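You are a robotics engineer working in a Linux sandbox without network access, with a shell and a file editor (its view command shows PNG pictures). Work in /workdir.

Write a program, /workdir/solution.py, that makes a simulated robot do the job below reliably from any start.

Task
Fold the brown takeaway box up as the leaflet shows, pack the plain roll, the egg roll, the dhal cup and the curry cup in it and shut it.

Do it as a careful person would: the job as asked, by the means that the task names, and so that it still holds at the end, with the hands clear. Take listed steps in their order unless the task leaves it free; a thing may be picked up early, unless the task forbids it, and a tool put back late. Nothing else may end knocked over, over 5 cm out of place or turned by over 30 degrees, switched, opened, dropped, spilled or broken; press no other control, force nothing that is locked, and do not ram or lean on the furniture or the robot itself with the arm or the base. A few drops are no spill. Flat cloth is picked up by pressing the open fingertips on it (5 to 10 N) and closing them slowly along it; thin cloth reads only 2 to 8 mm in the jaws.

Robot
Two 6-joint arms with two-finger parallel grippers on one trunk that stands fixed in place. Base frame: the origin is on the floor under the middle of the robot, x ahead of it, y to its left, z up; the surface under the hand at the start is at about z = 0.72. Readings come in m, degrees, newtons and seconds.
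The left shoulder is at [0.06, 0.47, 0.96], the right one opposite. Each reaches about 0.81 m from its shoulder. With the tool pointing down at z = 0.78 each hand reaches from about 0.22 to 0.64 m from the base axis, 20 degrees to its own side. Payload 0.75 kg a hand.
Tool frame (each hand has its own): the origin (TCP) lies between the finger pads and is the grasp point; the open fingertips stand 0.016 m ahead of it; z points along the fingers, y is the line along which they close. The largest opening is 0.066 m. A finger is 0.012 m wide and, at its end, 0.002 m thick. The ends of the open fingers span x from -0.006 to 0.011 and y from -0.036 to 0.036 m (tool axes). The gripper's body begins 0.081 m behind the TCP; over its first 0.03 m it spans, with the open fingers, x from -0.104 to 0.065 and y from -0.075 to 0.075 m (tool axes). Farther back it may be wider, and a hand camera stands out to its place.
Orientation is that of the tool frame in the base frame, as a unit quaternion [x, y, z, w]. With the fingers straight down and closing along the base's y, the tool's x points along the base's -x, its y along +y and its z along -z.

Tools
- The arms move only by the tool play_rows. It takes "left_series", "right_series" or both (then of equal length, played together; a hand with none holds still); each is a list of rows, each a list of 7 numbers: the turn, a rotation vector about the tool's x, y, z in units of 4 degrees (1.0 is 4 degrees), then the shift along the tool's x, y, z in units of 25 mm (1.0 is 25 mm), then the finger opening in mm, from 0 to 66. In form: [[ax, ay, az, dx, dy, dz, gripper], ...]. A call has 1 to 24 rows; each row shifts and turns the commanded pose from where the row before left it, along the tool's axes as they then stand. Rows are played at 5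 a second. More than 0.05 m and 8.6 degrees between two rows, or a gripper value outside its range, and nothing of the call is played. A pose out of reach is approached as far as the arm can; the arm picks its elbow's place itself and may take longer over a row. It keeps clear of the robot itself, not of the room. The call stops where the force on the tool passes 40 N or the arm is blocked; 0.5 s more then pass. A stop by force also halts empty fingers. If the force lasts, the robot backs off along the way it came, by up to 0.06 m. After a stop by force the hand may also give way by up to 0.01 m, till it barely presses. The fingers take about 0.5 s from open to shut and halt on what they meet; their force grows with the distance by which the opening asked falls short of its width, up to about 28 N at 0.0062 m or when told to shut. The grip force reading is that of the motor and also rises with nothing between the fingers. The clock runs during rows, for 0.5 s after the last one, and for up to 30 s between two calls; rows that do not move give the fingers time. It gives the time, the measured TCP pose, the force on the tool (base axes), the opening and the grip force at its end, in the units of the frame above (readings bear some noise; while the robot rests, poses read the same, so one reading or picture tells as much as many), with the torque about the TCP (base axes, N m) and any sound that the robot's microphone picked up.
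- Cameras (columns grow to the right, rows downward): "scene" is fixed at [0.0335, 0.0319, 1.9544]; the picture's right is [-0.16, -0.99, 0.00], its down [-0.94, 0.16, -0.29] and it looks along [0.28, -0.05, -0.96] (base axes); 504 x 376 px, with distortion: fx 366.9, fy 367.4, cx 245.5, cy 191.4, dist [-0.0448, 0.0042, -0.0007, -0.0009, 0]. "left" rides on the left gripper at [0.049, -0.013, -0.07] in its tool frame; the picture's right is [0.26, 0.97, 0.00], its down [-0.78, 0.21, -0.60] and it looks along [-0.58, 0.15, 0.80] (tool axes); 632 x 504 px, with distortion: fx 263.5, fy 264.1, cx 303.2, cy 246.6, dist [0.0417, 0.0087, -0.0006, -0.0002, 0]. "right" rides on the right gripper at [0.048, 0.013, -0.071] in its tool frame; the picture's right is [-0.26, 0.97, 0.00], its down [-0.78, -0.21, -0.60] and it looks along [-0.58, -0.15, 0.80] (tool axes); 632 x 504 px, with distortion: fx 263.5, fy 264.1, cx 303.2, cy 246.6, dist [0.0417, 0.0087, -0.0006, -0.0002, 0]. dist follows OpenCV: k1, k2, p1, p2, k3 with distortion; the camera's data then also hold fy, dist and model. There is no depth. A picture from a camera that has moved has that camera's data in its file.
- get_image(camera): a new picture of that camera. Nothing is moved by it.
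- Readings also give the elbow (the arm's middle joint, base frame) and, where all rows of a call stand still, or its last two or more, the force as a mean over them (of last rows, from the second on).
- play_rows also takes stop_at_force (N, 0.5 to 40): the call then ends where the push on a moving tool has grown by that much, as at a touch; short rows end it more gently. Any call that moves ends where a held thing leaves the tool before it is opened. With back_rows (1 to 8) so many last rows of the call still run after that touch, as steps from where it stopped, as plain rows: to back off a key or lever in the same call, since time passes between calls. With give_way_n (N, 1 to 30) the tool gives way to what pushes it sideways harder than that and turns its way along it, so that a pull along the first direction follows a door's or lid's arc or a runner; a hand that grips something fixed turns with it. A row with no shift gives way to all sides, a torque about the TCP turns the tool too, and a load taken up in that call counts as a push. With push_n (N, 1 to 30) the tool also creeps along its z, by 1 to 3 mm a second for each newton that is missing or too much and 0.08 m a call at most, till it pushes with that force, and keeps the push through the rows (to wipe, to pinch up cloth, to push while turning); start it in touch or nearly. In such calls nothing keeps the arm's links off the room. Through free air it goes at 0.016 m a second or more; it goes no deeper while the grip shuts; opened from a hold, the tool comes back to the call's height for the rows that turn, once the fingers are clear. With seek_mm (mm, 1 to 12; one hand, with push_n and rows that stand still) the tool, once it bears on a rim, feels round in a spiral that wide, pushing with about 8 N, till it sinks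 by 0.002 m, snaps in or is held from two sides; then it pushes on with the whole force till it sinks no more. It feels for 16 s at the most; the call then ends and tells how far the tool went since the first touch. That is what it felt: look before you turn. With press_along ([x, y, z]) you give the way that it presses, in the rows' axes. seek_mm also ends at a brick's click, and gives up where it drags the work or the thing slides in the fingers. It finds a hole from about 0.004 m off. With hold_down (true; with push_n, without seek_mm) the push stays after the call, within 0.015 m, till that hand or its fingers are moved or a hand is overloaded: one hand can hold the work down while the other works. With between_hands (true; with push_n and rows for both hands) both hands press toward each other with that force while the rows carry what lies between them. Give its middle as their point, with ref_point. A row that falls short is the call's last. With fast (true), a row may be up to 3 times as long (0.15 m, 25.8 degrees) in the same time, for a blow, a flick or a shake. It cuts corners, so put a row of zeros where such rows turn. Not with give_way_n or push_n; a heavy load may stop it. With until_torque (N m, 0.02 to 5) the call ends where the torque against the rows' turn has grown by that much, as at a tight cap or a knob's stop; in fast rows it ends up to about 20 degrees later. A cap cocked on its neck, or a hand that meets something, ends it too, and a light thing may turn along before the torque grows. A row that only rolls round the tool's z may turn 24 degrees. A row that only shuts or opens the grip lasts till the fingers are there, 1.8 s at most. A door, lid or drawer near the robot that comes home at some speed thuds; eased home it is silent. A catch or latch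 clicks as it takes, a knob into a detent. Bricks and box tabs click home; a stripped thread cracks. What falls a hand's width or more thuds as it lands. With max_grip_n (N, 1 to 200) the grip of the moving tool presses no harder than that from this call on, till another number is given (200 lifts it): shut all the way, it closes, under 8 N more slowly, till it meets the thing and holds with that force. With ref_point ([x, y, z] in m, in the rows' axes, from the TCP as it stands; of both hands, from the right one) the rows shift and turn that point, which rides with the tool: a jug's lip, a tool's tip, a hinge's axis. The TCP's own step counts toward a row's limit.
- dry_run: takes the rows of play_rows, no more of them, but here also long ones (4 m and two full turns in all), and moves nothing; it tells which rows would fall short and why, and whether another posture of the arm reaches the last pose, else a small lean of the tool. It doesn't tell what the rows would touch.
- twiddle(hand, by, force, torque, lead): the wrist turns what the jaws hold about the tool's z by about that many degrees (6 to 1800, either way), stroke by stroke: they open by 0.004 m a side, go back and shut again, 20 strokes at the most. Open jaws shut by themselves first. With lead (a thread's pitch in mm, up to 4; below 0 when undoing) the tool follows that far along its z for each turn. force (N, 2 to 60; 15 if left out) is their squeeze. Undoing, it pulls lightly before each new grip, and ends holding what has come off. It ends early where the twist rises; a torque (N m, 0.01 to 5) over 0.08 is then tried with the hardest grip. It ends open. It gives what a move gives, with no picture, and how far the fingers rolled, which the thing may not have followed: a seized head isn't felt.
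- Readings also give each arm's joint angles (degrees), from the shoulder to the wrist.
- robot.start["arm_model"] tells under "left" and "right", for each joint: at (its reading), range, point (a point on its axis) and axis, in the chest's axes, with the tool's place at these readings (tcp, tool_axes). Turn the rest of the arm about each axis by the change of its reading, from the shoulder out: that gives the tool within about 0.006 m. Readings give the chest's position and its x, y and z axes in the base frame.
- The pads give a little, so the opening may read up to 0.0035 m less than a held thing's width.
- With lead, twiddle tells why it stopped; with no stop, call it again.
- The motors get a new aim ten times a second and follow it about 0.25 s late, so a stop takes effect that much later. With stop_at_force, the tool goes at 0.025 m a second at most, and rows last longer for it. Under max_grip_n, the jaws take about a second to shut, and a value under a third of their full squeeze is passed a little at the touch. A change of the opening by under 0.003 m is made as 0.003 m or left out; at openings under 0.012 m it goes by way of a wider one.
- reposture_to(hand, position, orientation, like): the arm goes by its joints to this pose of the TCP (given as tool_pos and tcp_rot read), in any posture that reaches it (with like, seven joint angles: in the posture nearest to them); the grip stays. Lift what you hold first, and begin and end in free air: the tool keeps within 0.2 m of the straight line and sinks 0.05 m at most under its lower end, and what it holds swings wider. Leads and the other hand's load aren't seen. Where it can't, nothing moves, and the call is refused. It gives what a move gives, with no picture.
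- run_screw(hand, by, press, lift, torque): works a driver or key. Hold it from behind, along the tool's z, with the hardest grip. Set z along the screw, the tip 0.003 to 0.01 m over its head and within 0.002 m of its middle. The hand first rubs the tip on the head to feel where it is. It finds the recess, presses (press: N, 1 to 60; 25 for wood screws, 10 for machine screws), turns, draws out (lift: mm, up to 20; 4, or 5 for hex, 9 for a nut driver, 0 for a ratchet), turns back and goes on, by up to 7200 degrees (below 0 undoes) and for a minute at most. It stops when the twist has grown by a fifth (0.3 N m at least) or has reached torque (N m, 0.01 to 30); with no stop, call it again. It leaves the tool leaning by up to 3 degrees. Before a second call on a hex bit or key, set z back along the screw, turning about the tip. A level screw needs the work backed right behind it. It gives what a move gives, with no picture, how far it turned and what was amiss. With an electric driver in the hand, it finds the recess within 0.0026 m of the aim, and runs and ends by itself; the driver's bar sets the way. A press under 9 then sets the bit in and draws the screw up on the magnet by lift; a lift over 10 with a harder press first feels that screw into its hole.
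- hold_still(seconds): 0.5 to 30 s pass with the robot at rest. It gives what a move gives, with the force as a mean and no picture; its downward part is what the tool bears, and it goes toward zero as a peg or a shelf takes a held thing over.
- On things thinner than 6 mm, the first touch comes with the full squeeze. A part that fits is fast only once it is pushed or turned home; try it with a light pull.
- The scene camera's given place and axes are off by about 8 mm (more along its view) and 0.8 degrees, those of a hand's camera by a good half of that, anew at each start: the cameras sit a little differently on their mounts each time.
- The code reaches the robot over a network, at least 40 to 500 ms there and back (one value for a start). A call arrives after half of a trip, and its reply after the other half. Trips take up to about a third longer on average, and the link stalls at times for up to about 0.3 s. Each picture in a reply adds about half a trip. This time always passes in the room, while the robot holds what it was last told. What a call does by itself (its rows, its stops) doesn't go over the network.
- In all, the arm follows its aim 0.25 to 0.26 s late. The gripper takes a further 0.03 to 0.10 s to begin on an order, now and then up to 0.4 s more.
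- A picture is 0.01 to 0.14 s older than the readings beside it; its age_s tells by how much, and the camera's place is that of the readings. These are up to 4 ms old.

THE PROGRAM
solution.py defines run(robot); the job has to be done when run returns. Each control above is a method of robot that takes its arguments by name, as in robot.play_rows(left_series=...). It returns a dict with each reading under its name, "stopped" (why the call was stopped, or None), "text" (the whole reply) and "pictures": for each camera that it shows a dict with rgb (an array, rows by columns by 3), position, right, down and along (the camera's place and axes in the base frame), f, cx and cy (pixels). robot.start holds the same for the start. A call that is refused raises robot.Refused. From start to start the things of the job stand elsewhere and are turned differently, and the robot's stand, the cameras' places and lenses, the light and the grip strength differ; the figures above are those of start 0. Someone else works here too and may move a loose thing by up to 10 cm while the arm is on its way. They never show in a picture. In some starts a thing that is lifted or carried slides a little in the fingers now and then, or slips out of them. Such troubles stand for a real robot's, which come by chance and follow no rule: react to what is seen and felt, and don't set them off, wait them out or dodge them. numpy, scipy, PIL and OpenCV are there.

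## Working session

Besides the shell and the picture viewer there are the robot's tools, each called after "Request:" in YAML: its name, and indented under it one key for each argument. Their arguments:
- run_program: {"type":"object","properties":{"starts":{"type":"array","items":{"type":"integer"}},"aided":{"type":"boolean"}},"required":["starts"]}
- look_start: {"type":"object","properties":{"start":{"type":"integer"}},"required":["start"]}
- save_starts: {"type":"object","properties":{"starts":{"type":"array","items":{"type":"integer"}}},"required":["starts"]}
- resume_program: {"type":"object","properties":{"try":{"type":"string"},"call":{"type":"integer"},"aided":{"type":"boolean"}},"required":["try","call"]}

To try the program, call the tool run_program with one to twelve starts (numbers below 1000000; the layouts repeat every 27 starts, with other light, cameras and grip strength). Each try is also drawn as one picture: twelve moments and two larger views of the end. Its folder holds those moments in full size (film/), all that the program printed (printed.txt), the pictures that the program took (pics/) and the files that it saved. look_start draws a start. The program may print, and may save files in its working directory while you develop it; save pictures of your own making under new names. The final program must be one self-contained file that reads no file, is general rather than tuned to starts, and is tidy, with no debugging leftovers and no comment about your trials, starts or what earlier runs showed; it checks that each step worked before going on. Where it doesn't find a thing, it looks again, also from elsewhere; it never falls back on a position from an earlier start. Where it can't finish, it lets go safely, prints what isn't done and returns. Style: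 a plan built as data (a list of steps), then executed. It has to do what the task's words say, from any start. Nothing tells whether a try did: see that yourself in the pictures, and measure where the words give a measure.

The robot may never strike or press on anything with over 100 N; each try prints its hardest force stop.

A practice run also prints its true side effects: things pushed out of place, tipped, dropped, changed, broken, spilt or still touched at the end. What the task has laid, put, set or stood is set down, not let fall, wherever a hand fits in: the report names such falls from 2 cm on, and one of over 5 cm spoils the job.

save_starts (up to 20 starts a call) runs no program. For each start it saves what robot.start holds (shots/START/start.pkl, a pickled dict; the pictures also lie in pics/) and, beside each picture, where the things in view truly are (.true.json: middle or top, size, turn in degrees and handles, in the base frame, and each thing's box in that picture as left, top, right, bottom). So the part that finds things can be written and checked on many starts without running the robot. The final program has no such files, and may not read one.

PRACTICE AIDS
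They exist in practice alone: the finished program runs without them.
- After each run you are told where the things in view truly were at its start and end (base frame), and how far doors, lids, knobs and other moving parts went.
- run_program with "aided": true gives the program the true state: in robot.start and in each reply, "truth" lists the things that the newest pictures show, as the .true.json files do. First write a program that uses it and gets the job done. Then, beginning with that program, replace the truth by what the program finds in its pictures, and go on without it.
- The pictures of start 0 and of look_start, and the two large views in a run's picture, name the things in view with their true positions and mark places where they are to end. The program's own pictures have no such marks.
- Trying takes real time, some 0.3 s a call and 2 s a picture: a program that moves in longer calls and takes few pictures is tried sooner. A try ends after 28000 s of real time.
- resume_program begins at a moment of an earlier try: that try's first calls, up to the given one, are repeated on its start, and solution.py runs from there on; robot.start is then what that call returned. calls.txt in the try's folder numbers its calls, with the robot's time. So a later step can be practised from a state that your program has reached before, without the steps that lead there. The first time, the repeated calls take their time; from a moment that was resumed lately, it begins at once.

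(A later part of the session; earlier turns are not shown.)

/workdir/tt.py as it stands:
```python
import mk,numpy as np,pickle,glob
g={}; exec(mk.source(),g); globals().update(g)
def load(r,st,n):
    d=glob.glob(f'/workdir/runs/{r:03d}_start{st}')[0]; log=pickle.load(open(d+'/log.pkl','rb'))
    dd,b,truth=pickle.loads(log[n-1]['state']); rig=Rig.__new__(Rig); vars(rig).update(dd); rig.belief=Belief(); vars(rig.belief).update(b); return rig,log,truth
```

```bash
cd /workdir && grep -E "FOOD|^== " runs/081_start61/out.txt | head -30 | cut -c1-120; python3 sm.py 81/61 s16-18 | grep -E "LOOK|==|box=" | cut -c1-150 | head -40; echo; grep -E "FOOD|^== 2[3-9]|^pack" runs/081_start63/out.txt | cut -c1-120 | head -60
```

```text
== 0 look over the table (after #0, 0s)
#26 FOOD plain roll m0.23 at 598,106,71 err 38,178,-21
#26 FOOD egg roll m0.18 at 515,-137,102 err 9,4,0
#26 FOOD dhal cup m0.12 at 399,-64,0 err 8,4,-0
#26 FOOD curry cup m0.30 at 305,-95,0 err 8,4,0
== 1 fold a side up (after #27, 106s)
== 2 set the blank square (after #87, 376s)
== 3 fold the right side up (after #94, 397s)
== 4 fold the left side up (after #94, 397s)
== 5 set the blank square (after #137, 604s)
== 6 fold the right front ear in (after #137, 604s)
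== 7 fold the left front ear in (after #172, 760s)
== 8 fold the right back ear in (after #205, 908s)
== 9 fold the left back ear in (after #239, 1051s)
== 10 check the front ears (after #273, 1192s)
== 11 set the box square (after #277, 1204s)
== 12 fold the front wall up (after #284, 1222s)
== 13 bring the box near the right arm (after #305, 1303s)
== 14 fold the wall top and the inner wall over (after #312, 1321s)
== 15 check the back ears (after #369, 1493s)
== 16 set the box square (after #373, 1504s)
== 17 fold the right lid wing up (after #373, 1504s)
== 18 move the box away from the left shoulder (after #423, 1679s)
== 19 fold the left lid wing up (after #430, 1700s)
== 20 fold the lid flap up (after #497, 1940s)
== 20 fold the lid flap up (after #504, 1955s)
== end (after #506, 1960s) RS=89 LS=89 RFE=90 LFE=90 RBE=90 LBE=85 FW=90 WT=81 IW=98 BW=-0 lid=-0 RLW=97 LLW=97 LF=-0
== 16 set the box square (after #373, 1504s)
== 17 fold the right lid wing up (after #373, 1504s)
#375 LOOK l m0.89 at 402,204,1 err 1,6,0.4
#378 work<stroke l 106,229,1 e-5,-1,-2 F6,1,16 w51.4/8 | box=399,195,1
#380 work<stroke l 101,229,9 e-9,-1,-2 F13,1,26 w50.0/14 | box=403,192,3 RLW=22
#381 work<stroke l 111,228,2 e-8,-2,-2 F-11,1,25 w66.1/1 | box=401,192,3 RLW=5
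#383 LOOK l m0.83 BAD at 401,200,3 err -1,7,0.9 RLW=-1(5)
#385 LOOK l m0.86 at 404,199,3 err 2,6,1.0 RLW=8(5)?
#385 LOOK l m0.83 at 403,199,3 err 1,6,1.1 RLW=-1(5)
#387 LOOK l m0.86 at 403,200,3 err 1,7,1.1 RLW=-2(5)
#392 work<stroke l 96,229,21 e-3,-1,-4 F8,0,25 w40.9/13 | box=405,188,5 RLW=61
#395 LOOK l m0.89 at 405,195,6 err 0,7,0.9 RLW=22(23)
#400 work<stroke l 96,229,17 e-6,-1,-3 F4,0,25 w36.7/12 | box=406,183,7 RLW=72
#403 LOOK l m0.85 at 406,190,8 err 1,7,0.4 RLW=36(35)
#409 work<stroke l 112,228,12 e-7,-2,-1 F-6,3,24 w65.1/0 | box=404,182,8 RLW=56
#411 LOOK l m0.82 BAD at 405,189,9 err 1,7,0.7 RLW=56(56)
#413 LOOK l m0.91 at 406,188,9 err 2,6,0.9 RLW=47(56)?
#413 LOOK l m0.79 at 407,188,9 err 3,6,0.8 RLW=56(56)
#415 LOOK l m0.84 at 406,188,9 err 2,6,0.9
#420 work<draw l 75,230,2 e-3,-1,-2 F-5,1,9 w42.7/0 | box=402,183,8 RLW=97
#423 LOOK l m0.92 at 404,190,9 err 2,7,1.2 RLW=96(97)
== 18 move the box away from the left shoulder (after #423, 1679s)
#425 LOOK l m0.85 at 404,189,9 err 2,6,1.3
#427 bring_box l 1,-77,30 e1,2,-2 F5,-5,2 w8.4/23 | box=402,185,9
#428 bring_box l -6,-102,38 e-6,-23,6 F3,-13,-2 w8.8/24 | box=436,320,726,1,3 BW=3
#429 bring_box l -1,-78,88 e-1,1,1 F-1,0,-3 w65.5/0 | box=441,337,1 BW=0
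#430 LOOK l m0.88 at 440,343,2 err -1,6,1.0

#26 FOOD plain roll m0.10 at 566,-78,128 err 0,1,0
#26 FOOD egg roll m0.09 at 441,-53,2 err -2,1,-1
#26 FOOD dhal cup m0.35 at 546,63,0 err 246,28,0
#26 FOOD curry cup m0.32 at 291,-85,0 err -2,2,0
#29 FOOD dhal cup m0.29 at 303,38,0 err 3,3,0
#29 FOOD curry cup m0.17 at 294,-84,0 err 1,3,0
== 23 look for the food (after #548, 2275s)
#551 FOOD plain roll m0.10 at 563,-80,128 err -3,-1,0
#551 FOOD egg roll m0.09 at 438,-55,3 err -5,-1,-0
#551 FOOD dhal cup m0.39 at 297,29,0 err -2,-3,0
#551 FOOD curry cup m0.52 at 287,-87,0 err -6,0,0
#554 FOOD dhal cup m0.23 at 299,31,0 err 0,-1,0
#554 FOOD curry cup m0.18 at 294,-87,0 err 1,0,0
== 24 pack the plain roll (after #554, 2300s)
#557 FOOD plain roll m0.15 at 569,-78,128 err 3,1,0
#566 FOOD plain roll m0.16 at 418,60,121 err 2,0,0
#571 FOOD plain roll m0.44 at 398,67,69 err -78,-6,-52
#575 FOOD plain roll m0.27 at 634,278,70 err 158,205,-51
#578 FOOD plain roll m0.46 at 605,202,82 err 129,129,-39
#581 FOOD plain roll m0.27 at 634,276,70 err 158,203,-51
#584 FOOD plain roll m0.46 at 604,203,84 err 128,130,-37
#587 FOOD plain roll m0.28 at 635,284,74 err 159,211,-47
#590 FOOD plain roll m0.47 at 610,203,90 err 134,130,-31
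#593 FOOD plain roll m0.27 at 641,292,70 err 165,219,-51
#596 FOOD plain roll m0.46 at 610,213,89 err 134,140,-32
#599 FOOD plain roll m0.27 at 633,279,72 err 157,206,-49
#602 FOOD plain roll m0.46 at 603,198,88 err 127,125,-33
#605 FOOD plain roll m0.28 at 635,285,76 err 159,212,-45
#608 FOOD plain roll m0.46 at 610,201,92 err 134,128,-28
pack the plain roll: the plain roll does not lie in its place
== 24 pack the plain roll (after #613, 2484s)
#615 FOOD plain roll m0.28 at 634,279,71 err 158,206,-50
#618 FOOD plain roll m0.46 at 604,200,88 err 128,127,-32
#621 FOOD plain roll m0.27 at 634,280,72 err 158,207,-49
#624 FOOD plain roll m0.47 at 607,205,82 err 131,132,-39
#627 FOOD plain roll m0.27 at 633,279,73 err 157,206,-48
#630 FOOD plain roll m0.46 at 607,200,86 err 131,127,-35
#633 FOOD plain roll m0.28 at 634,281,74 err 158,208,-47
#636 FOOD plain roll m0.46 at 609,204,90 err 133,131,-30
#639 FOOD plain roll m0.27 at 635,280,73 err 159,207,-48
#642 FOOD plain roll m0.46 at 608,204,86 err 132,131,-35
#645 FOOD plain roll m0.27 at 638,287,69 err 162,214,-52
#648 FOOD plain roll m0.47 at 609,206,87 err 133,133,-34
#651 FOOD plain roll m0.28 at 635,280,73 err 159,207,-48
#654 FOOD plain roll m0.46 at 608,199,91 err 132,126,-30
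#657 FOOD plain roll m0.28 at 633,273,76 err 157,200,-45
#660 FOOD plain roll m0.46 at 610,198,87 err 134,125,-34
```

```bash
cd /workdir && python3 pics.py 81/61 1 0.8 26 && cp v/a.png v/b.png && python3 pics.py 81/63 5 0.8 571 575 && python3 - <<'EOF'
import cv2,numpy as np
a=cv2.imread('v/b.png'); b=cv2.imread('v/a.png')[:,:2*a.shape[1]]
cv2.imwrite('v/a.png',np.hstack([a,b]))
EOF
cat fb3.py; python3 sm.py 81/63 c555-572 | cut -c1-150
```

```text
"""fb3.py part parts runs : dumps features of food finds"""
import sys,re,os
os.environ['OMP_NUM_THREADS']='1'
from tt import *
cv2.setNumThreads(1)
part,parts=map(int,sys.argv[1:3]); rows=[]
for d in [d for r in sys.argv[3:] for d in sorted(glob.glob(f'runs/{int(r):03d}_*'))][part::parts]:
    log=pickle.load(open(d+'/log.pkl','rb')); txt=open(d+'/out.txt').read()
    for n in sorted({int(m) for m in re.findall(r'#(\d+) FOOD',txt)}):
        e=log[n-1]; dd,b,tr=pickle.loads(e['state']); w=Belief(); vars(w).update(b); c=e['cam']; p=Picture(e['pic'])
        if c=='scene': continue
        p.hide(finger_mask(p,w.mounts[c],dd['reading'][c+'_width'])); wide='seek' in e['tag']; eye=w.eye(c,p,e['q'])
        for name in FOOD if wide else re.findall(rf'#{n} FOOD (\w+ \w+)',txt)[:1]:
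            t=tr[name]; T,m=find_food(p,eye,name,(0.45,0.1) if wide else np.add(t['centre'][:2],.01),0.32 if wide else 0.11,w.box())
            err=np.linalg.norm(T[:2,3]-t['centre'][:2]); ok=err<.028 and ('cup' in name or abs((yaw_of(T)-t['yaw']+90)%180-90)<20)
            x,y=grid(np.arange(-.007,.0071,.001),np.arange(-.014,.0141,.001)).reshape(-1,2).T
            px=p.project(apply(inverse(eye)@T,np.c_[x,y,0*x+.027])); g_=sample(p.grey,px[None])[0]; hid=(sample(p.hidden,px[None])[0]>0.01)|~p.inside(px)
            label,*_,ground=[np.median(sample(p.grey,p.project(apply(inverse(eye)@T,pts))[None])) for pts,_,_ in food_marks(name,WHITE)]
            rows.append((d[5:],n,c,name,wide,ok,m,label/ground,np.percentile(g_,10)/np.percentile(g_,90),hid.mean(),t['centre'][2]>.7355))
pickle.dump(rows,open(f'/tmp/fb3_{part}.pkl','wb'))
#555 travel<park l -82,308,264 e0,0,1 F6,2,1 w66.0/0 |
#556 travel<take r 141,-351,79 e0,1,1 F1,0,2 w66.0/0 |
#557 FOOD plain roll m0.15 at 569,-78,128 err 3,1,0
#558 take<carry r 154,-358,32 e1,-1,0 F-2,-1,1 w57.9/0 |
#559 take<carry r 147,-349,9 e-1,4,2 F-8,-5,2 w57.9/0 |
#560 take<carry r 148,-348,8 e0,5,1 F-6,-6,1 w36.9/4 | PR=563,-77,734,-51
#561 carry r 144,-350,70 e-4,3,-5 F2,0,-5 w36.6/4 | PR=560,-78,796,-51
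#562 travel<carry r 0,-210,74 e-2,1,0 F-4,-6,0 w36.9/4 | PR=412,61,801,-59,1
#563 lower<carry r 15,-218,43 e2,-1,0 F0,1,2 w36.6/4 | PR=427,53,770,-60,1
#564 lower<carry r 4,-211,6 e-2,3,0 F-5,-11,2 w36.6/4 | PR=416,60,734,-59
#565 release<carry r 2,-210,73 e-4,3,-2 F0,-1,-3 w65.7/0 |
#566 FOOD plain roll m0.16 at 418,60,121 err 2,0,0
#567 travel<park r 13,-774,259 e-6,3,-5 F7,-1,1 w65.7/0 |
#568 travel<park r -105,-847,251 e-1,1,-2 F5,-1,1 w65.7/0 |
#569 travel<take l 24,-169,135 e-4,-4,-4 F-7,5,-1 w66.0/0 |
#570 travel<take l -8,-219,70 e-1,-1,-1 F2,-1,2 w66.0/0 | PR=429,63,733,-59
#571 FOOD plain roll m0.44 at 398,67,69 err -78,-6,-52
#572 travel<park l 13,226,277 e2,2,1 F7,1,2 w66.0/0 | PR=476,73,733,-59
```

View /workdir/v/a.png

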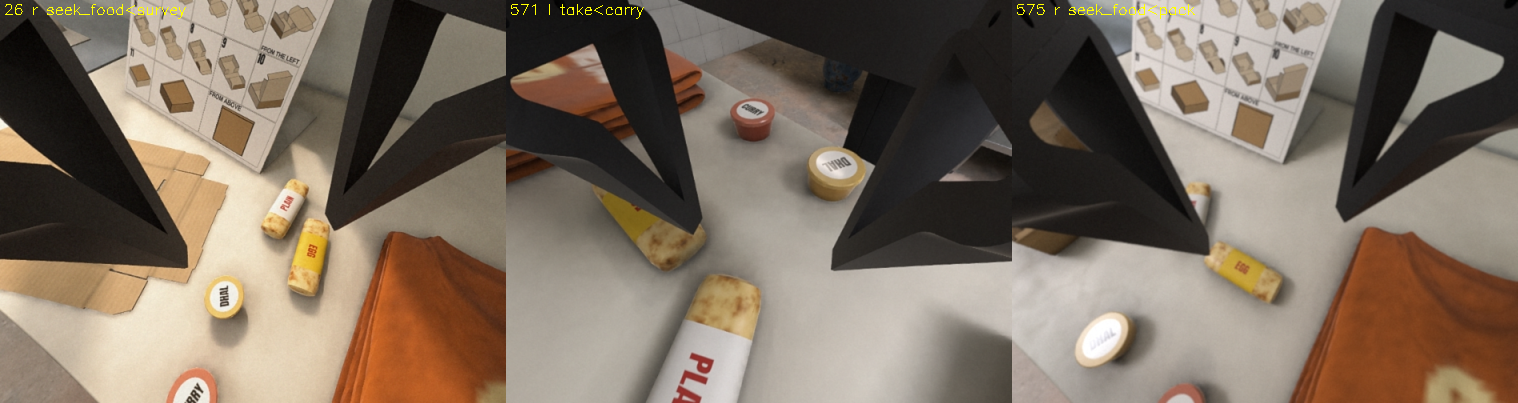

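```bash
cd /workdir; wc -l src/*; cat src/a_base.py src/e_find.py src/e_world.py
```

```text
   139 src/a_base.py
    68 src/b_kin.py
    56 src/c_blank.py
   157 src/d_track.py
   159 src/e_find.py
   214 src/e_world.py
   277 src/f_rig.py
   538 src/g_folds.py
   189 src/h_lid.py
   282 src/i_pack.py
   116 src/j_plan.py
  2195 total
"""Folds the takeaway box from its flat blank, packs the two rolls and the two cups in it and shuts it.

A model of the blank is fitted to the cameras' pictures. The fit gives the box's place, the angle of each crease and
how far each arm's readings are off. Card springs back, so a crease is bent past its angle, held, let go and looked
at until it rests where it should. The steps are listed in PLAN, at the end.
"""

import copy
import re
from functools import partial
from itertools import product

import cv2
import numpy as np
from scipy.spatial.transform import Rotation

HANDS = ("left", "right")
UP = np.array([0.0, 0.0, 1.0])
TABLE = 0.72


# ---------------------------------------------------------------- frames

def unit(v):
    v = np.asarray(v, float)
    return v / np.linalg.norm(v, axis=-1, keepdims=True)


def rotation(vector):
    return cv2.Rodrigues(np.asarray(vector, float))[0]


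def turn(axis, degrees):
    return rotation(unit(axis) * np.radians(degrees))


def turn_vector(R):
    return Rotation.from_matrix(R).as_rotvec()


def frame(R=None, p=(0, 0, 0)):
    T = np.eye(4)
    if R is not None:
        T[:3, :3] = R
    T[:3, 3] = p
    return T


def inverse(T):
    return frame(T[:3, :3].T, -T[:3, :3].T @ T[:3, 3])


def apply(T, points):
    return np.asarray(points, float) @ T[:3, :3].T + T[:3, 3]


def about(point, axis, degrees):
    """The motion that turns about a line."""
    R = turn(axis, degrees)
    return frame(R, np.asarray(point, float) - R @ np.asarray(point, float))


def nudge(six):
    """A small motion from a shift and a rotation vector."""
    return frame(rotation(six[3:6]), six[:3])


def gap(A, B):
    """Shift and rotation vector from frame A to frame B, in A's axes."""
    D = inverse(A) @ B
    return np.r_[D[:3, 3], turn_vector(D[:3, :3])]


def on_table(x, y, yaw, z=0.0):
    return frame(turn(UP, yaw), (x, y, z))


def yaw_of(T):
    return float(np.degrees(np.arctan2(T[1, 0], T[0, 0])))


# ---------------------------------------------------------------- pictures

def disc(size):
    return cv2.getStructuringElement(cv2.MORPH_ELLIPSE, (size, size))


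class Picture:
    def __init__(self, data):
        self.rgb = np.asarray(data["rgb"])[:, :, :3].astype(np.float32)
        self.rgb *= np.clip(140 / (np.percentile(self.rgb, 80) + 1), 1, 8)
        self.height, self.width = self.rgb.shape[:2]
        self.f = np.array([data["f"], data.get("fy", data["f"])], float)
        self.centre = np.array([data["cx"], data["cy"]], float)
        self.dist = np.asarray(data.get("dist", np.zeros(5)), float)
        u, _, vt = np.linalg.svd(np.c_[data["right"], data["down"], data["along"]])
        self.pose = frame(u @ vt, data["position"])
        soft = cv2.GaussianBlur(self.rgb, (0, 0), 0.8)
        self.grey = soft.mean(axis=2)
        self.warmth = (soft[..., 0] - soft[..., 2]) / (soft[..., 0] + soft[..., 2] + 40)
        self.redness = (soft[..., 0] - soft[..., 1]) / (soft[..., 0] + soft[..., 1] + 40)
        shade = np.log(self.grey + 10)
        self.flutes = cv2.GaussianBlur(cv2.morphologyEx(shade, cv2.MORPH_BLACKHAT, disc(11)), (0, 0), 1.0)
        self.hidden, self.tints = np.zeros_like(self.grey), []
        self.hide(cv2.morphologyEx(((self.grey < 55) & (self.warmth < 0.1)).astype(np.uint8), cv2.MORPH_OPEN, disc(7)))

    def hide(self, mask):
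        """Notes where the robot itself stands in the picture."""
        self.hidden = np.maximum(self.hidden, cv2.dilate(mask, disc(9)))

    def project(self, points):
        """Pixels of points that are given in the camera's frame."""
        depth = np.maximum(points[..., 2], 1e-3)
        x, y = np.clip(points[..., 0] / depth, -3, 3), np.clip(points[..., 1] / depth, -3, 3)
        k1, k2, p1, p2 = self.dist[:4]
        r2 = x * x + y * y
        s = 1 + k1 * r2 + k2 * r2 * r2
        return np.stack([x * s + 2 * p1 * x * y + p2 * (r2 + 2 * x * x),
                         y * s + p1 * (r2 + 2 * y * y) + 2 * p2 * x * y], -1) * self.f + self.centre

    def inside(self, pixels, margin=2):
        return ((pixels[..., 0] > margin) & (pixels[..., 0] < self.width - 1 - margin)
                & (pixels[..., 1] > margin) & (pixels[..., 1] < self.height - 1 - margin))


def sample(image, pixels):
    pixels = np.asarray(pixels, np.float32)
    flat = pixels.reshape(-1, pixels.shape[-2], 2)
    values = cv2.remap(image, flat[..., 0], flat[..., 1], cv2.INTER_LINEAR, borderMode=cv2.BORDER_REPLICATE)
    return values.reshape(pixels.shape[:-1] + image.shape[2:])


def peak(scores, steps):
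    """Place and height of the highest score of each row, between the samples."""
    rows = np.arange(len(scores))
    k = np.clip(scores.argmax(axis=1), 1, scores.shape[1] - 2)
    a, b, c = scores[rows, k - 1], scores[rows, k], scores[rows, k + 1]
    shift = np.clip(0.5 * (a - c) / np.minimum(a - 2 * b + c, -1e-9), -1, 1)
    return steps[k] + shift * (steps[1] - steps[0]), b


# ---------------------------------------------------------------- finding things by their colours

# Colours are warmth and redness beyond those of the table.
WHITE, BROWN, CRUST, YELLOW, RED = (-0.01, 0.0), (0.16, 0.04), (0.205, 0.06), (0.45, 0.07), (0.19, 0.15)
FOOD = {"plain roll": WHITE, "egg roll": YELLOW, "dhal cup": CRUST, "curry cup": RED}
ROLL, CUP = np.array([0.042, 0.115, 0.027]), np.array([0.051, 0.051, 0.028])
FARTHEST = 0.67  # no hand reaches things that lie farther ahead


def grid(xs, ys):
    return np.stack(np.meshgrid(xs, ys, indexing="ij"), axis=-1)


def food_marks(name, ground):
    """Points of a thing on ground of that colour, the colours they may show, and their weight. A roll lies along y."""
    x, y = grid(*[np.arange(-0.068, 0.0681, 0.002)] * 2).reshape(-1, 2).T
    if "cup" in name:
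        r, points = np.hypot(x, y), np.c_[x, y, np.full(len(x), CUP[2])]
        return [(points[r < 0.0175], [WHITE], 0.3), (points[(r > 0.0185) & (r < 0.0252)], [FOOD[name]], 0.5),
                (points[(r > 0.028) & (r < 0.035)], [ground, BROWN] + [CRUST] * (ground == BROWN), 0.2)]
    points = np.c_[x, y, ROLL[2] / 2 * (1 + np.sqrt(np.maximum(0, 1 - (x / 0.021) ** 2 - (y / 0.0575) ** 8)))]
    beyond = np.maximum(np.abs(x) - 0.021, np.abs(y) - 0.0575)
    lettered = (np.abs(x) < 0.007) & (np.abs(y) < 0.018)
    return [(points[(beyond < 0) & (np.abs(y) < 0.025) & ~lettered], [FOOD[name]], 0.3),
            (points[(beyond < -0.001) & (y > 0.027)], [CRUST], 0.225),
            (points[(beyond < -0.001) & (y < -0.027)], [CRUST], 0.225),
            (points[(beyond > 0.002) & (beyond < 0.009)], [ground], 0.25)]


def box_marks(angles, eye):
    """The same for the box at these fold angles; the eye is given in the box's frame."""
    flat = grid(np.arange(-0.15, 0.15, 0.005), np.arange(-0.2, 0.34, 0.005)).reshape(-1, 2)
    frames, flat = panel_frames(angles), np.c_[flat, np.zeros(len(flat))]
    card = np.vstack([apply(frames[name], flat[covers(name, flat[:, :2])]) for name in PANELS])
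    around = np.vstack([posed(frames, EDGE_PANEL, EDGE_POINT + EDGE_OUT * step) for step in (0.006, 0.012, 0.018)])
    return [(card, [BROWN], 0.5), (around[np.isinf(first_hit(frames, eye, around - eye))], [WHITE], 0.5)]


class TopView:
    """A square of the table in a picture, as seen from above, with a margin around it."""

    def __init__(self, picture, eye, centre, reach, step=0.0025, height=0.0, margin=0.0):
        self.picture, self.eye, self.step, self.level = picture, eye, step, TABLE + height
        steps = np.arange(-reach - margin, reach + margin + 1e-6, step)
        self.places = grid(centre[0] + steps, centre[1] + steps)
        self.beyond = np.abs(grid(steps, steps)).max(axis=2) > reach
        self.pixels, self.shown = self.trace(self.places)
        colours, self.bright = np.dstack([picture.warmth, picture.redness]), None
        self.colours = colours - np.float32(self.tint(colours))

    def tint(self, colours):
        """The table's colour in that picture of this camera which showed most of it."""
        pixels, shown = self.trace(grid(np.arange(0.3, 0.7, 0.005), np.arange(-0.22, 0.55, 0.005)))
        seen = sample(colours, pixels)[shown]
        if len(seen) > 10:
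            low, high = np.percentile(seen[:, 0], (10, 40))
            self.picture.tints.append((len(seen), *np.median(seen[(seen[:, 0] >= low) & (seen[:, 0] <= high)], axis=0)))
        return max(self.picture.tints, default=(0, 0, 0))[1:]

    def trace(self, places):
        """The pixels of these places, and which of them show."""
        points = apply(inverse(self.eye), np.dstack([places, np.full(places.shape[:2], self.level)]))
        pixels = self.picture.project(points)
        unhidden = sample(self.picture.hidden, pixels) < 0.01
        return pixels, self.picture.inside(pixels) & (points[..., 2] > 0.03) & unhidden

    def unlike(self, colours):
        """For each pixel of the picture, how far it is from these colours, from 0 to 1."""
        def far(colour):
            shade = 0 if self.bright is None or colour not in (BROWN, CRUST) else self.bright - (colour == CRUST)
            strength = np.clip(self.colours @ np.float32(colour) / np.dot(colour, colour), 1, 1.6)[..., None]
            spread = max(0.14, colour[0] / 2.5), 0.08
            return (((self.colours - strength * colour) / spread) ** 2).sum(axis=2) + shade ** 2

        nearest = np.min([far(colour) for colour in colours], axis=0)
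        return np.where(self.picture.hidden > 0, 0.5, np.minimum(nearest, 1)).astype(np.float32)

    def find(self, marks, yaws, floor=0.0):
        """The frame at which the marks fit best, and their misfit from 0 to 1."""
        maps = [self.unlike(colours) for _, colours, _ in marks]
        flat = [np.where(self.shown, sample(image, self.pixels), 0.5).astype(np.float32) - 0.5 for image in maps]
        middle, eye = np.r_[self.places.mean(axis=(0, 1)), TABLE + floor], self.eye[:3, 3]
        half = int(max(np.linalg.norm(points, axis=1).max() for points, _, _ in marks) / self.step * 1.5)
        best = (np.inf,)
        for yaw in yaws:
            misfit = 1.0 * self.beyond
            for (points, _, weight), image in zip(marks, flat):
                rays = apply(on_table(*middle[:2], yaw, middle[2]), points) - eye
                cells = (eye + rays * (self.level - eye[2]) / rays[:, 2:] - middle)[:, :2] / self.step
                kernel = np.zeros((2 * half + 1, 2 * half + 1), np.float32)
                index = np.clip(np.round(cells).astype(int) + half, 0, 2 * half)
                np.add.at(kernel, tuple(index.T), weight / len(points))
                misfit = misfit + cv2.filter2D(image, -1, kernel, borderType=cv2.BORDER_CONSTANT)
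            best = min(best, (misfit.min(), *self.places.reshape(-1, 2)[misfit.argmin()], yaw))

        def misfits(place):
            T = inverse(self.eye) @ on_table(*place, TABLE + floor)
            groups = [self.picture.project(apply(T, points)) for points, _, _ in marks]
            return [np.where(self.picture.inside(pixels), sample(image, pixels[None])[0], 0.5).mean()
                    for pixels, image in zip(groups, maps)]

        def misfit(place):
            return np.dot(misfits(place), [weight for _, _, weight in marks])

        place, moves = np.array(best[1:]), np.diag([1, 1, 1000 * (len(yaws) > 1)])
        for size in np.repeat([0.003, 0.0015, 0.0007, 0.0003], 4):
            place = min(place + size * np.vstack([np.zeros(3), moves, -moves]), key=misfit)
        return on_table(*place, TABLE + floor), max(misfit(place), max(misfits(place)) - 0.35)


def labelled(picture, eye, name, T):
    """Whether letters show where a thing's label would be, and a white label is brighter than the ground."""
    def shades(points):
        return sample(picture.grey, picture.project(apply(inverse(eye) @ T, points))[None])

    letters = grid(np.arange(-0.007, 0.0071, 0.001), np.arange(-0.014, 0.0141, 0.001)).reshape(-1, 2)
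    ink, paper = np.percentile(shades(np.c_[letters, np.full(len(letters), ROLL[2])]), (10, 90))
    label, *_, ground = [np.median(shades(points)) for points, _, _ in food_marks(name, WHITE)]
    return ink < 0.85 * paper and (name == "egg roll" or label > 1.08 * ground)


def find_food(picture, eye, name, centre, reach, box):
    """Where a thing shows best that near a place, on the table or in the box, and its misfit."""
    view = TopView(picture, eye, centre, reach, height=0.022, margin=0.07)
    yaws = range(0, 180, 10) if "roll" in name else [0]
    outside = (np.abs((view.places - box[:2, 3]) @ box[:2, :2]) - (HALF_WIDTH, HALF_DEPTH)).max(axis=2)
    beyond, found = view.beyond | (view.places[..., 0] > FARTHEST), [(box, 1.0)]

    def search(barred, ground, floor):
        view.beyond = beyond | barred
        for _ in range(3):
            if view.beyond.all():
                return
            T, misfit = view.find(food_marks(name, ground), yaws, floor)
            plain = not labelled(picture, eye, name, T)
            found.append((T, misfit + 0.15 * plain))
            if misfit > 0.3 or not plain:
                return
            view.beyond |= np.linalg.norm(view.places - T[:2, 3], axis=2) < 0.03

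    search(outside < 0.015, WHITE, 0.0)
    inside = view.shown & (outside < -0.01)
    if inside.any():  # in the box, crust differs from card only by its brightness
        dim = np.percentile(sample(picture.grey, view.pixels)[inside], 25)
        view.bright = np.clip(np.log((picture.grey + 5) / (dim + 5)) / 0.4 - 0.5, 0, 1)
        search(outside > -0.015, BROWN, CARD)
    return min(found, key=lambda fit: fit[1])


def near_edge(picture, eye):
    """How far ahead of the robot the table begins."""
    view = TopView(picture, eye, (0.42, 0.2), 0.235)
    shade = np.log(sample(picture.grey, view.pixels) + 10)
    bare = view.shown & (sample(view.colours[..., 0], view.pixels) < 0.08)
    steps = (np.clip((shade[6:] - shade[:-6]) / 0.15, 0, 1) * bare[6:]).sum(axis=1) / (bare[6:].sum(axis=1) + 20)
    steps = steps[:len(steps) // 2]
    return view.places[3 + np.flatnonzero(steps > 0.7 * steps.max())[-1], 0, 0] - 0.005


# ---------------------------------------------------------------- what is believed about the arms and the box

FAIR_MATCH, GOOD_MATCH, SURE_MATCH = 0.55, 0.7, 0.84  # shares of the outline that have to show
UNSURE = 5.0  # a crease whose angle is in doubt by more degrees is sought anew
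OFFSETS = {"left": slice(0, 6), "right": slice(6, 12), "scene": slice(12, 18)}
BOX, FOLDS, UNKNOWNS = slice(18, 24), slice(24, 24 + len(CREASES)), 24 + len(CREASES)


class Belief:
    """A Kalman filter over the joints' true offsets, the scene camera's, the box's place and its fold angles."""

    def __init__(self):
        self.x = np.zeros(UNKNOWNS)
        joints = np.radians([2.0, 1.0, 1.0, 3.5, 2.5, 3.0])
        self.P = np.diag(np.r_[joints, joints, 0.006, 0.006, 0.01, np.radians([0.7] * 3),
                               0.02, 0.02, 0.001, 0.002, 0.002, 0.1, [0.002] * len(CREASES)] ** 2)
        self.mounts, self.held = {}, np.zeros(len(CREASES), bool)

    def box(self, x=None):
        six = (self.x if x is None else x)[BOX]
        return frame(rotation(UP * six[5]) @ rotation([six[3], six[4], 0]), six[:3] + UP * (TABLE + CARD / 2))

    def angles(self, x=None):
        return dict(zip(CREASES, np.degrees((self.x if x is None else x)[FOLDS])))

    def doubt(self, name):
        index = FOLDS.start + CREASES.index(name)
        return np.degrees(np.sqrt(self.P[index, index]))

    def forget(self, index, value, doubt):
        self.P[index, :] = self.P[:, index] = 0
        self.x[index], self.P[index, index] = value, doubt ** 2

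    def place_box(self, T, shift=0.01, degrees=3.0):
        self.forget(BOX.start, T[0, 3], shift)
        self.forget(BOX.start + 1, T[1, 3], shift)
        self.forget(BOX.start + 5, np.radians(yaw_of(T)), np.radians(degrees))

    def unsettle(self, shift=0.008, degrees=2.5):
        """The box has been handled: it may have moved, and its bent creases with it."""
        creases = np.where(np.abs(self.x[FOLDS]) > 0.15, 0.035, 0.005) * ~self.held
        self.P[BOX.start:, BOX.start:] += np.diag(np.r_[shift, shift, 0, 0, 0, np.radians(degrees), creases] ** 2)

    def loosen(self, hand):
        """The offsets of an arm change a little with its posture."""
        self.P[OFFSETS[hand], OFFSETS[hand]] += np.diag(np.radians([0.1, 0.15, 0.15, 0.15, 0.15, 0.15]) ** 2)

    def expect(self, name, degrees, doubt=10.0):
        self.forget(FOLDS.start + CREASES.index(name), np.radians(degrees), np.radians(doubt))

    def lock(self, angles):
        """The tabs hold these creases from now on."""
        for name, degrees in angles.items():
            self.expect(name, degrees, 0.5)
            self.held[CREASES.index(name)] = True

    def tool(self, hand, q, x=None):
        return links(hand, q + (self.x if x is None else x)[OFFSETS[hand]])[0]

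    def eye(self, camera, picture, q, x=None):
        x = self.x if x is None else x
        if camera == "scene":
            return picture.pose @ nudge(x[OFFSETS[camera]])
        return self.tool(camera, q, x) @ self.mounts[camera]

    def feel(self, hand, q, local, height, doubt=0.0008):
        """Takes in that a point of the tool rests at a known height."""
        def level(x):
            return apply(self.tool(hand, q, x), local)[2]

        J = np.array([(level(self.x + step) - level(self.x)) / 1e-6 for step in np.eye(UNKNOWNS) * 1e-6])
        gain = self.P @ J / (J @ self.P @ J + doubt ** 2)
        self.x, self.P = self.x + gain * (height - level(self.x)), self.P - np.outer(gain, J @ self.P)

    def see_box(self, camera, picture, q, reach, least):
        """Fits the box to a picture, after seeking it that far around, and tells whether it fits."""
        angles, moved = self.angles(), {name: self.doubt(name) for name in CREASES if self.doubt(name) > UNSURE}
        unsure = HANGS_ON[EDGE_PANEL][:, [CREASES.index(name) for name in moved]].any(axis=1)
        fits = []
        for shift in [(0, 0)] + [(-1, 0), (1, 0), (0, -1), (0, 1)] * bool(moved and not reach):
            sight = Sight(self, camera, picture, q)
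            sight.x[BOX][:2] += 0.012 * np.array(shift)
            if reach:
                sight.seek(reach)
            sight.fit((15, 10, 5) if any(shift) else (30, 20, 10, 5), ~unsure)
            for name in moved:
                sight.scan(name)
            fits.append((sight.fit((10, 6, 3, 3), EDGE_PANEL >= 0) - 0.02 * any(shift), sight))
            if fits[0][0] > 0.95:
                break
        match, sight = max(fits, key=lambda fit: fit[0])
        if match > 0.3:
            strays = [name for name, held in zip(CREASES, self.held)
                      if not held and name not in moved and sight.strays(name)]
            match, sight = max([(match, sight)] + [sight.mended(name) for name in strays], key=lambda fit: fit[0])
        if match > least:
            self.x, self.P = sight.x[:UNKNOWNS], np.linalg.inv(sight.certainty)[:UNKNOWNS, :UNKNOWNS]
            for name, doubt in moved.items():
                if not sight.shows(name):
                    self.expect(name, angles[name], doubt)
        return match > least


class Sight:
    """The fit of a belief to one picture. Six more unknowns take up the camera's own small error."""

    def __init__(self, belief, camera, picture, q):
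        self.belief, self.camera, self.picture, self.q = belief, camera, picture, q
        jitter = np.r_[[0.0007] * 3, [0.002] * 3] * (0.1 if camera == "scene" else 1)
        self.prior = np.diag(np.r_[np.zeros(UNKNOWNS), jitter ** -2.0])
        self.prior[:UNKNOWNS, :UNKNOWNS] = np.linalg.inv(belief.P)
        self.expected = np.r_[belief.x, np.zeros(6)]
        self.x, self.certainty = self.expected.copy(), self.prior
        self.sought = self.matched = np.zeros(0, int)

    def view(self, x):
        return inverse(self.belief.eye(self.camera, self.picture, self.q, x) @ nudge(x[UNKNOWNS:])) @ self.belief.box(x)

    def outline(self, x, among):
        tucked = EDGE_TUCKED & self.belief.held.any()
        return Outline(self.picture, self.view(x), panel_frames(self.belief.angles(x)), among & ~tucked)

    def seek(self, reach):
        """Sets the box where the picture's colours put it."""
        box, eye = self.belief.box(), self.belief.eye(self.camera, self.picture, self.q)
        marks = box_marks(self.belief.angles(), apply(inverse(box), eye[:3, 3]))
        spread = 180 if self.camera == "scene" else 30
        view = TopView(self.picture, eye, box[:2, 3], reach, 0.005, margin=0.35)
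        found, _ = view.find(marks, yaw_of(box) + np.arange(-spread, spread, 5), CARD / 2)
        self.x[BOX.start + np.array([0, 1, 5])] = *found[:2, 3], np.radians(yaw_of(found))

    def scan(self, name):
        """Sets a crease to the angle at which the edges of what hangs on it show best."""
        k, steps = CREASES.index(name), np.arange(-2.5, 2.6, 0.5)
        expected = np.degrees(self.expected[FOLDS.start + k])
        doubt = np.degrees(np.diag(np.linalg.inv(self.prior))[FOLDS.start + k] ** 0.5)
        low, high = (-45, 103) if "ear" in name else (-4, 125)

        def merit(angle):
            self.x[FOLDS.start + k] = np.radians(angle)
            outline = self.outline(self.x, HANGS_ON[EDGE_PANEL, k])
            if len(outline.index) == 0:
                return 0.0
            shown = np.clip(outline.evidence(steps), 0, 1) * (1 - (steps / 5) ** 2)
            return (shown.max(axis=1) - 0.45).sum() - min(0.5 * ((angle - expected) / doubt) ** 2, 12)

        self.x[FOLDS.start + k] = np.radians(max(np.arange(low, min(high, expected + 25), 1.5), key=merit))

    def tally(self, name):
        """How many points of what hangs on a crease were sought and matched. Small panels count only from near by."""
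        distance = np.linalg.norm(apply(self.view(self.x) @ panel_frames(self.belief.angles())[name], crease(name)[0]))
        counts = distance < 0.22 or not name.endswith(("ear", "wing", "flap"))
        hanging = HANGS_ON[EDGE_PANEL, CREASES.index(name)]
        return counts * hanging[self.sought].sum(), counts * hanging[self.matched].sum()

    def shows(self, name, share=0.55):
        """Whether enough was matched to tell a crease's angle."""
        sought, matched = self.tally(name)
        return matched >= max(5 if "ear" in name else 12, share * sought)

    def strays(self, name):
        """Whether what hangs on a crease is missing where it should show."""
        sought, matched = self.tally(name)
        return sought >= (8 if "ear" in name else 20) and matched < 0.45 * sought

    def mended(self, name):
        """The match and the fit with a crease sought anew; the match counts only where that is clearly better."""
        trial, k, P = copy.copy(self), FOLDS.start + CREASES.index(name), np.linalg.inv(self.prior)
        P[k, :] = P[:, k] = 0
        P[k, k] = np.radians(20) ** 2
        trial.x, trial.prior = self.x.copy(), np.linalg.inv(P)
        trial.scan(name)
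        match = trial.fit((6, 3, 3), EDGE_PANEL >= 0)
        return match * (trial.shows(name, 0.7) and len(trial.matched) >= len(self.matched) + 6), trial

    def fit(self, reaches, among):
        """Draws the outline onto the edges found within fewer and fewer pixels. Returns the share that matches."""
        picture = self.picture
        rigid = np.r_[OFFSETS[self.camera], BOX, UNKNOWNS:UNKNOWNS + 6]
        for reach in reaches:
            outline = self.outline(self.x, among & ((EDGE_PANEL != 0) | (reach < 6)))
            if len(outline.index) < 10:
                return 0.0
            steps = np.arange(-reach, reach + 0.1, 0.5)
            offset, strength = peak(outline.evidence(steps) * np.exp(-0.5 * (steps / reach) ** 2), steps)
            use = strength > 0.4
            if use.sum() < 10:
                return 0.0
            found, across = (outline.at + outline.across * offset[:, None])[use], outline.across[use]
            flat, index = outline.flat[use], outline.index[use]
            scale = max(0.6, reach / 5) * np.where(EDGE_CUT[index], 1, 1.6)
            for _ in range(3):
                x, V, frames = self.x, self.view(self.x), panel_frames(self.belief.angles(self.x))
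                points = posed(frames, EDGE_PANEL[index], flat)
                seen = apply(V, points)
                at = picture.project(seen)
                miss = ((at - found) * across).sum(axis=1)
                slope = np.stack([((picture.project(seen + step) - at) * across).sum(axis=1) / 1e-6
                                  for step in np.eye(3) * 1e-6], axis=1)
                J = np.zeros((len(miss), len(x)))
                for k in rigid:
                    shifted = apply(self.view(x + 1e-6 * (np.arange(len(x)) == k)), points)
                    J[:, k] = ((shifted - seen) * slope).sum(axis=1) / 1e-6
                for k, name in enumerate(CREASES):
                    pivot, axis = crease(name)
                    swing = np.cross(frames[name][:3, :3] @ axis, points - apply(frames[name], pivot))
                    J[:, FOLDS.start + k] = (swing @ V[:3, :3].T * slope).sum(axis=1) * HANGS_ON[EDGE_PANEL[index], k]
                weight = 1 / (scale ** 2 + miss ** 2) / 4
                self.certainty = J.T @ (J * weight[:, None]) + self.prior
                self.x = x - np.linalg.solve(self.certainty, J.T @ (weight * miss) + self.prior @ (x - self.expected))
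            self.sought, self.matched = outline.index, index[np.abs(miss) < 2.5 * scale]
        return len(self.matched) / len(self.sought)
```

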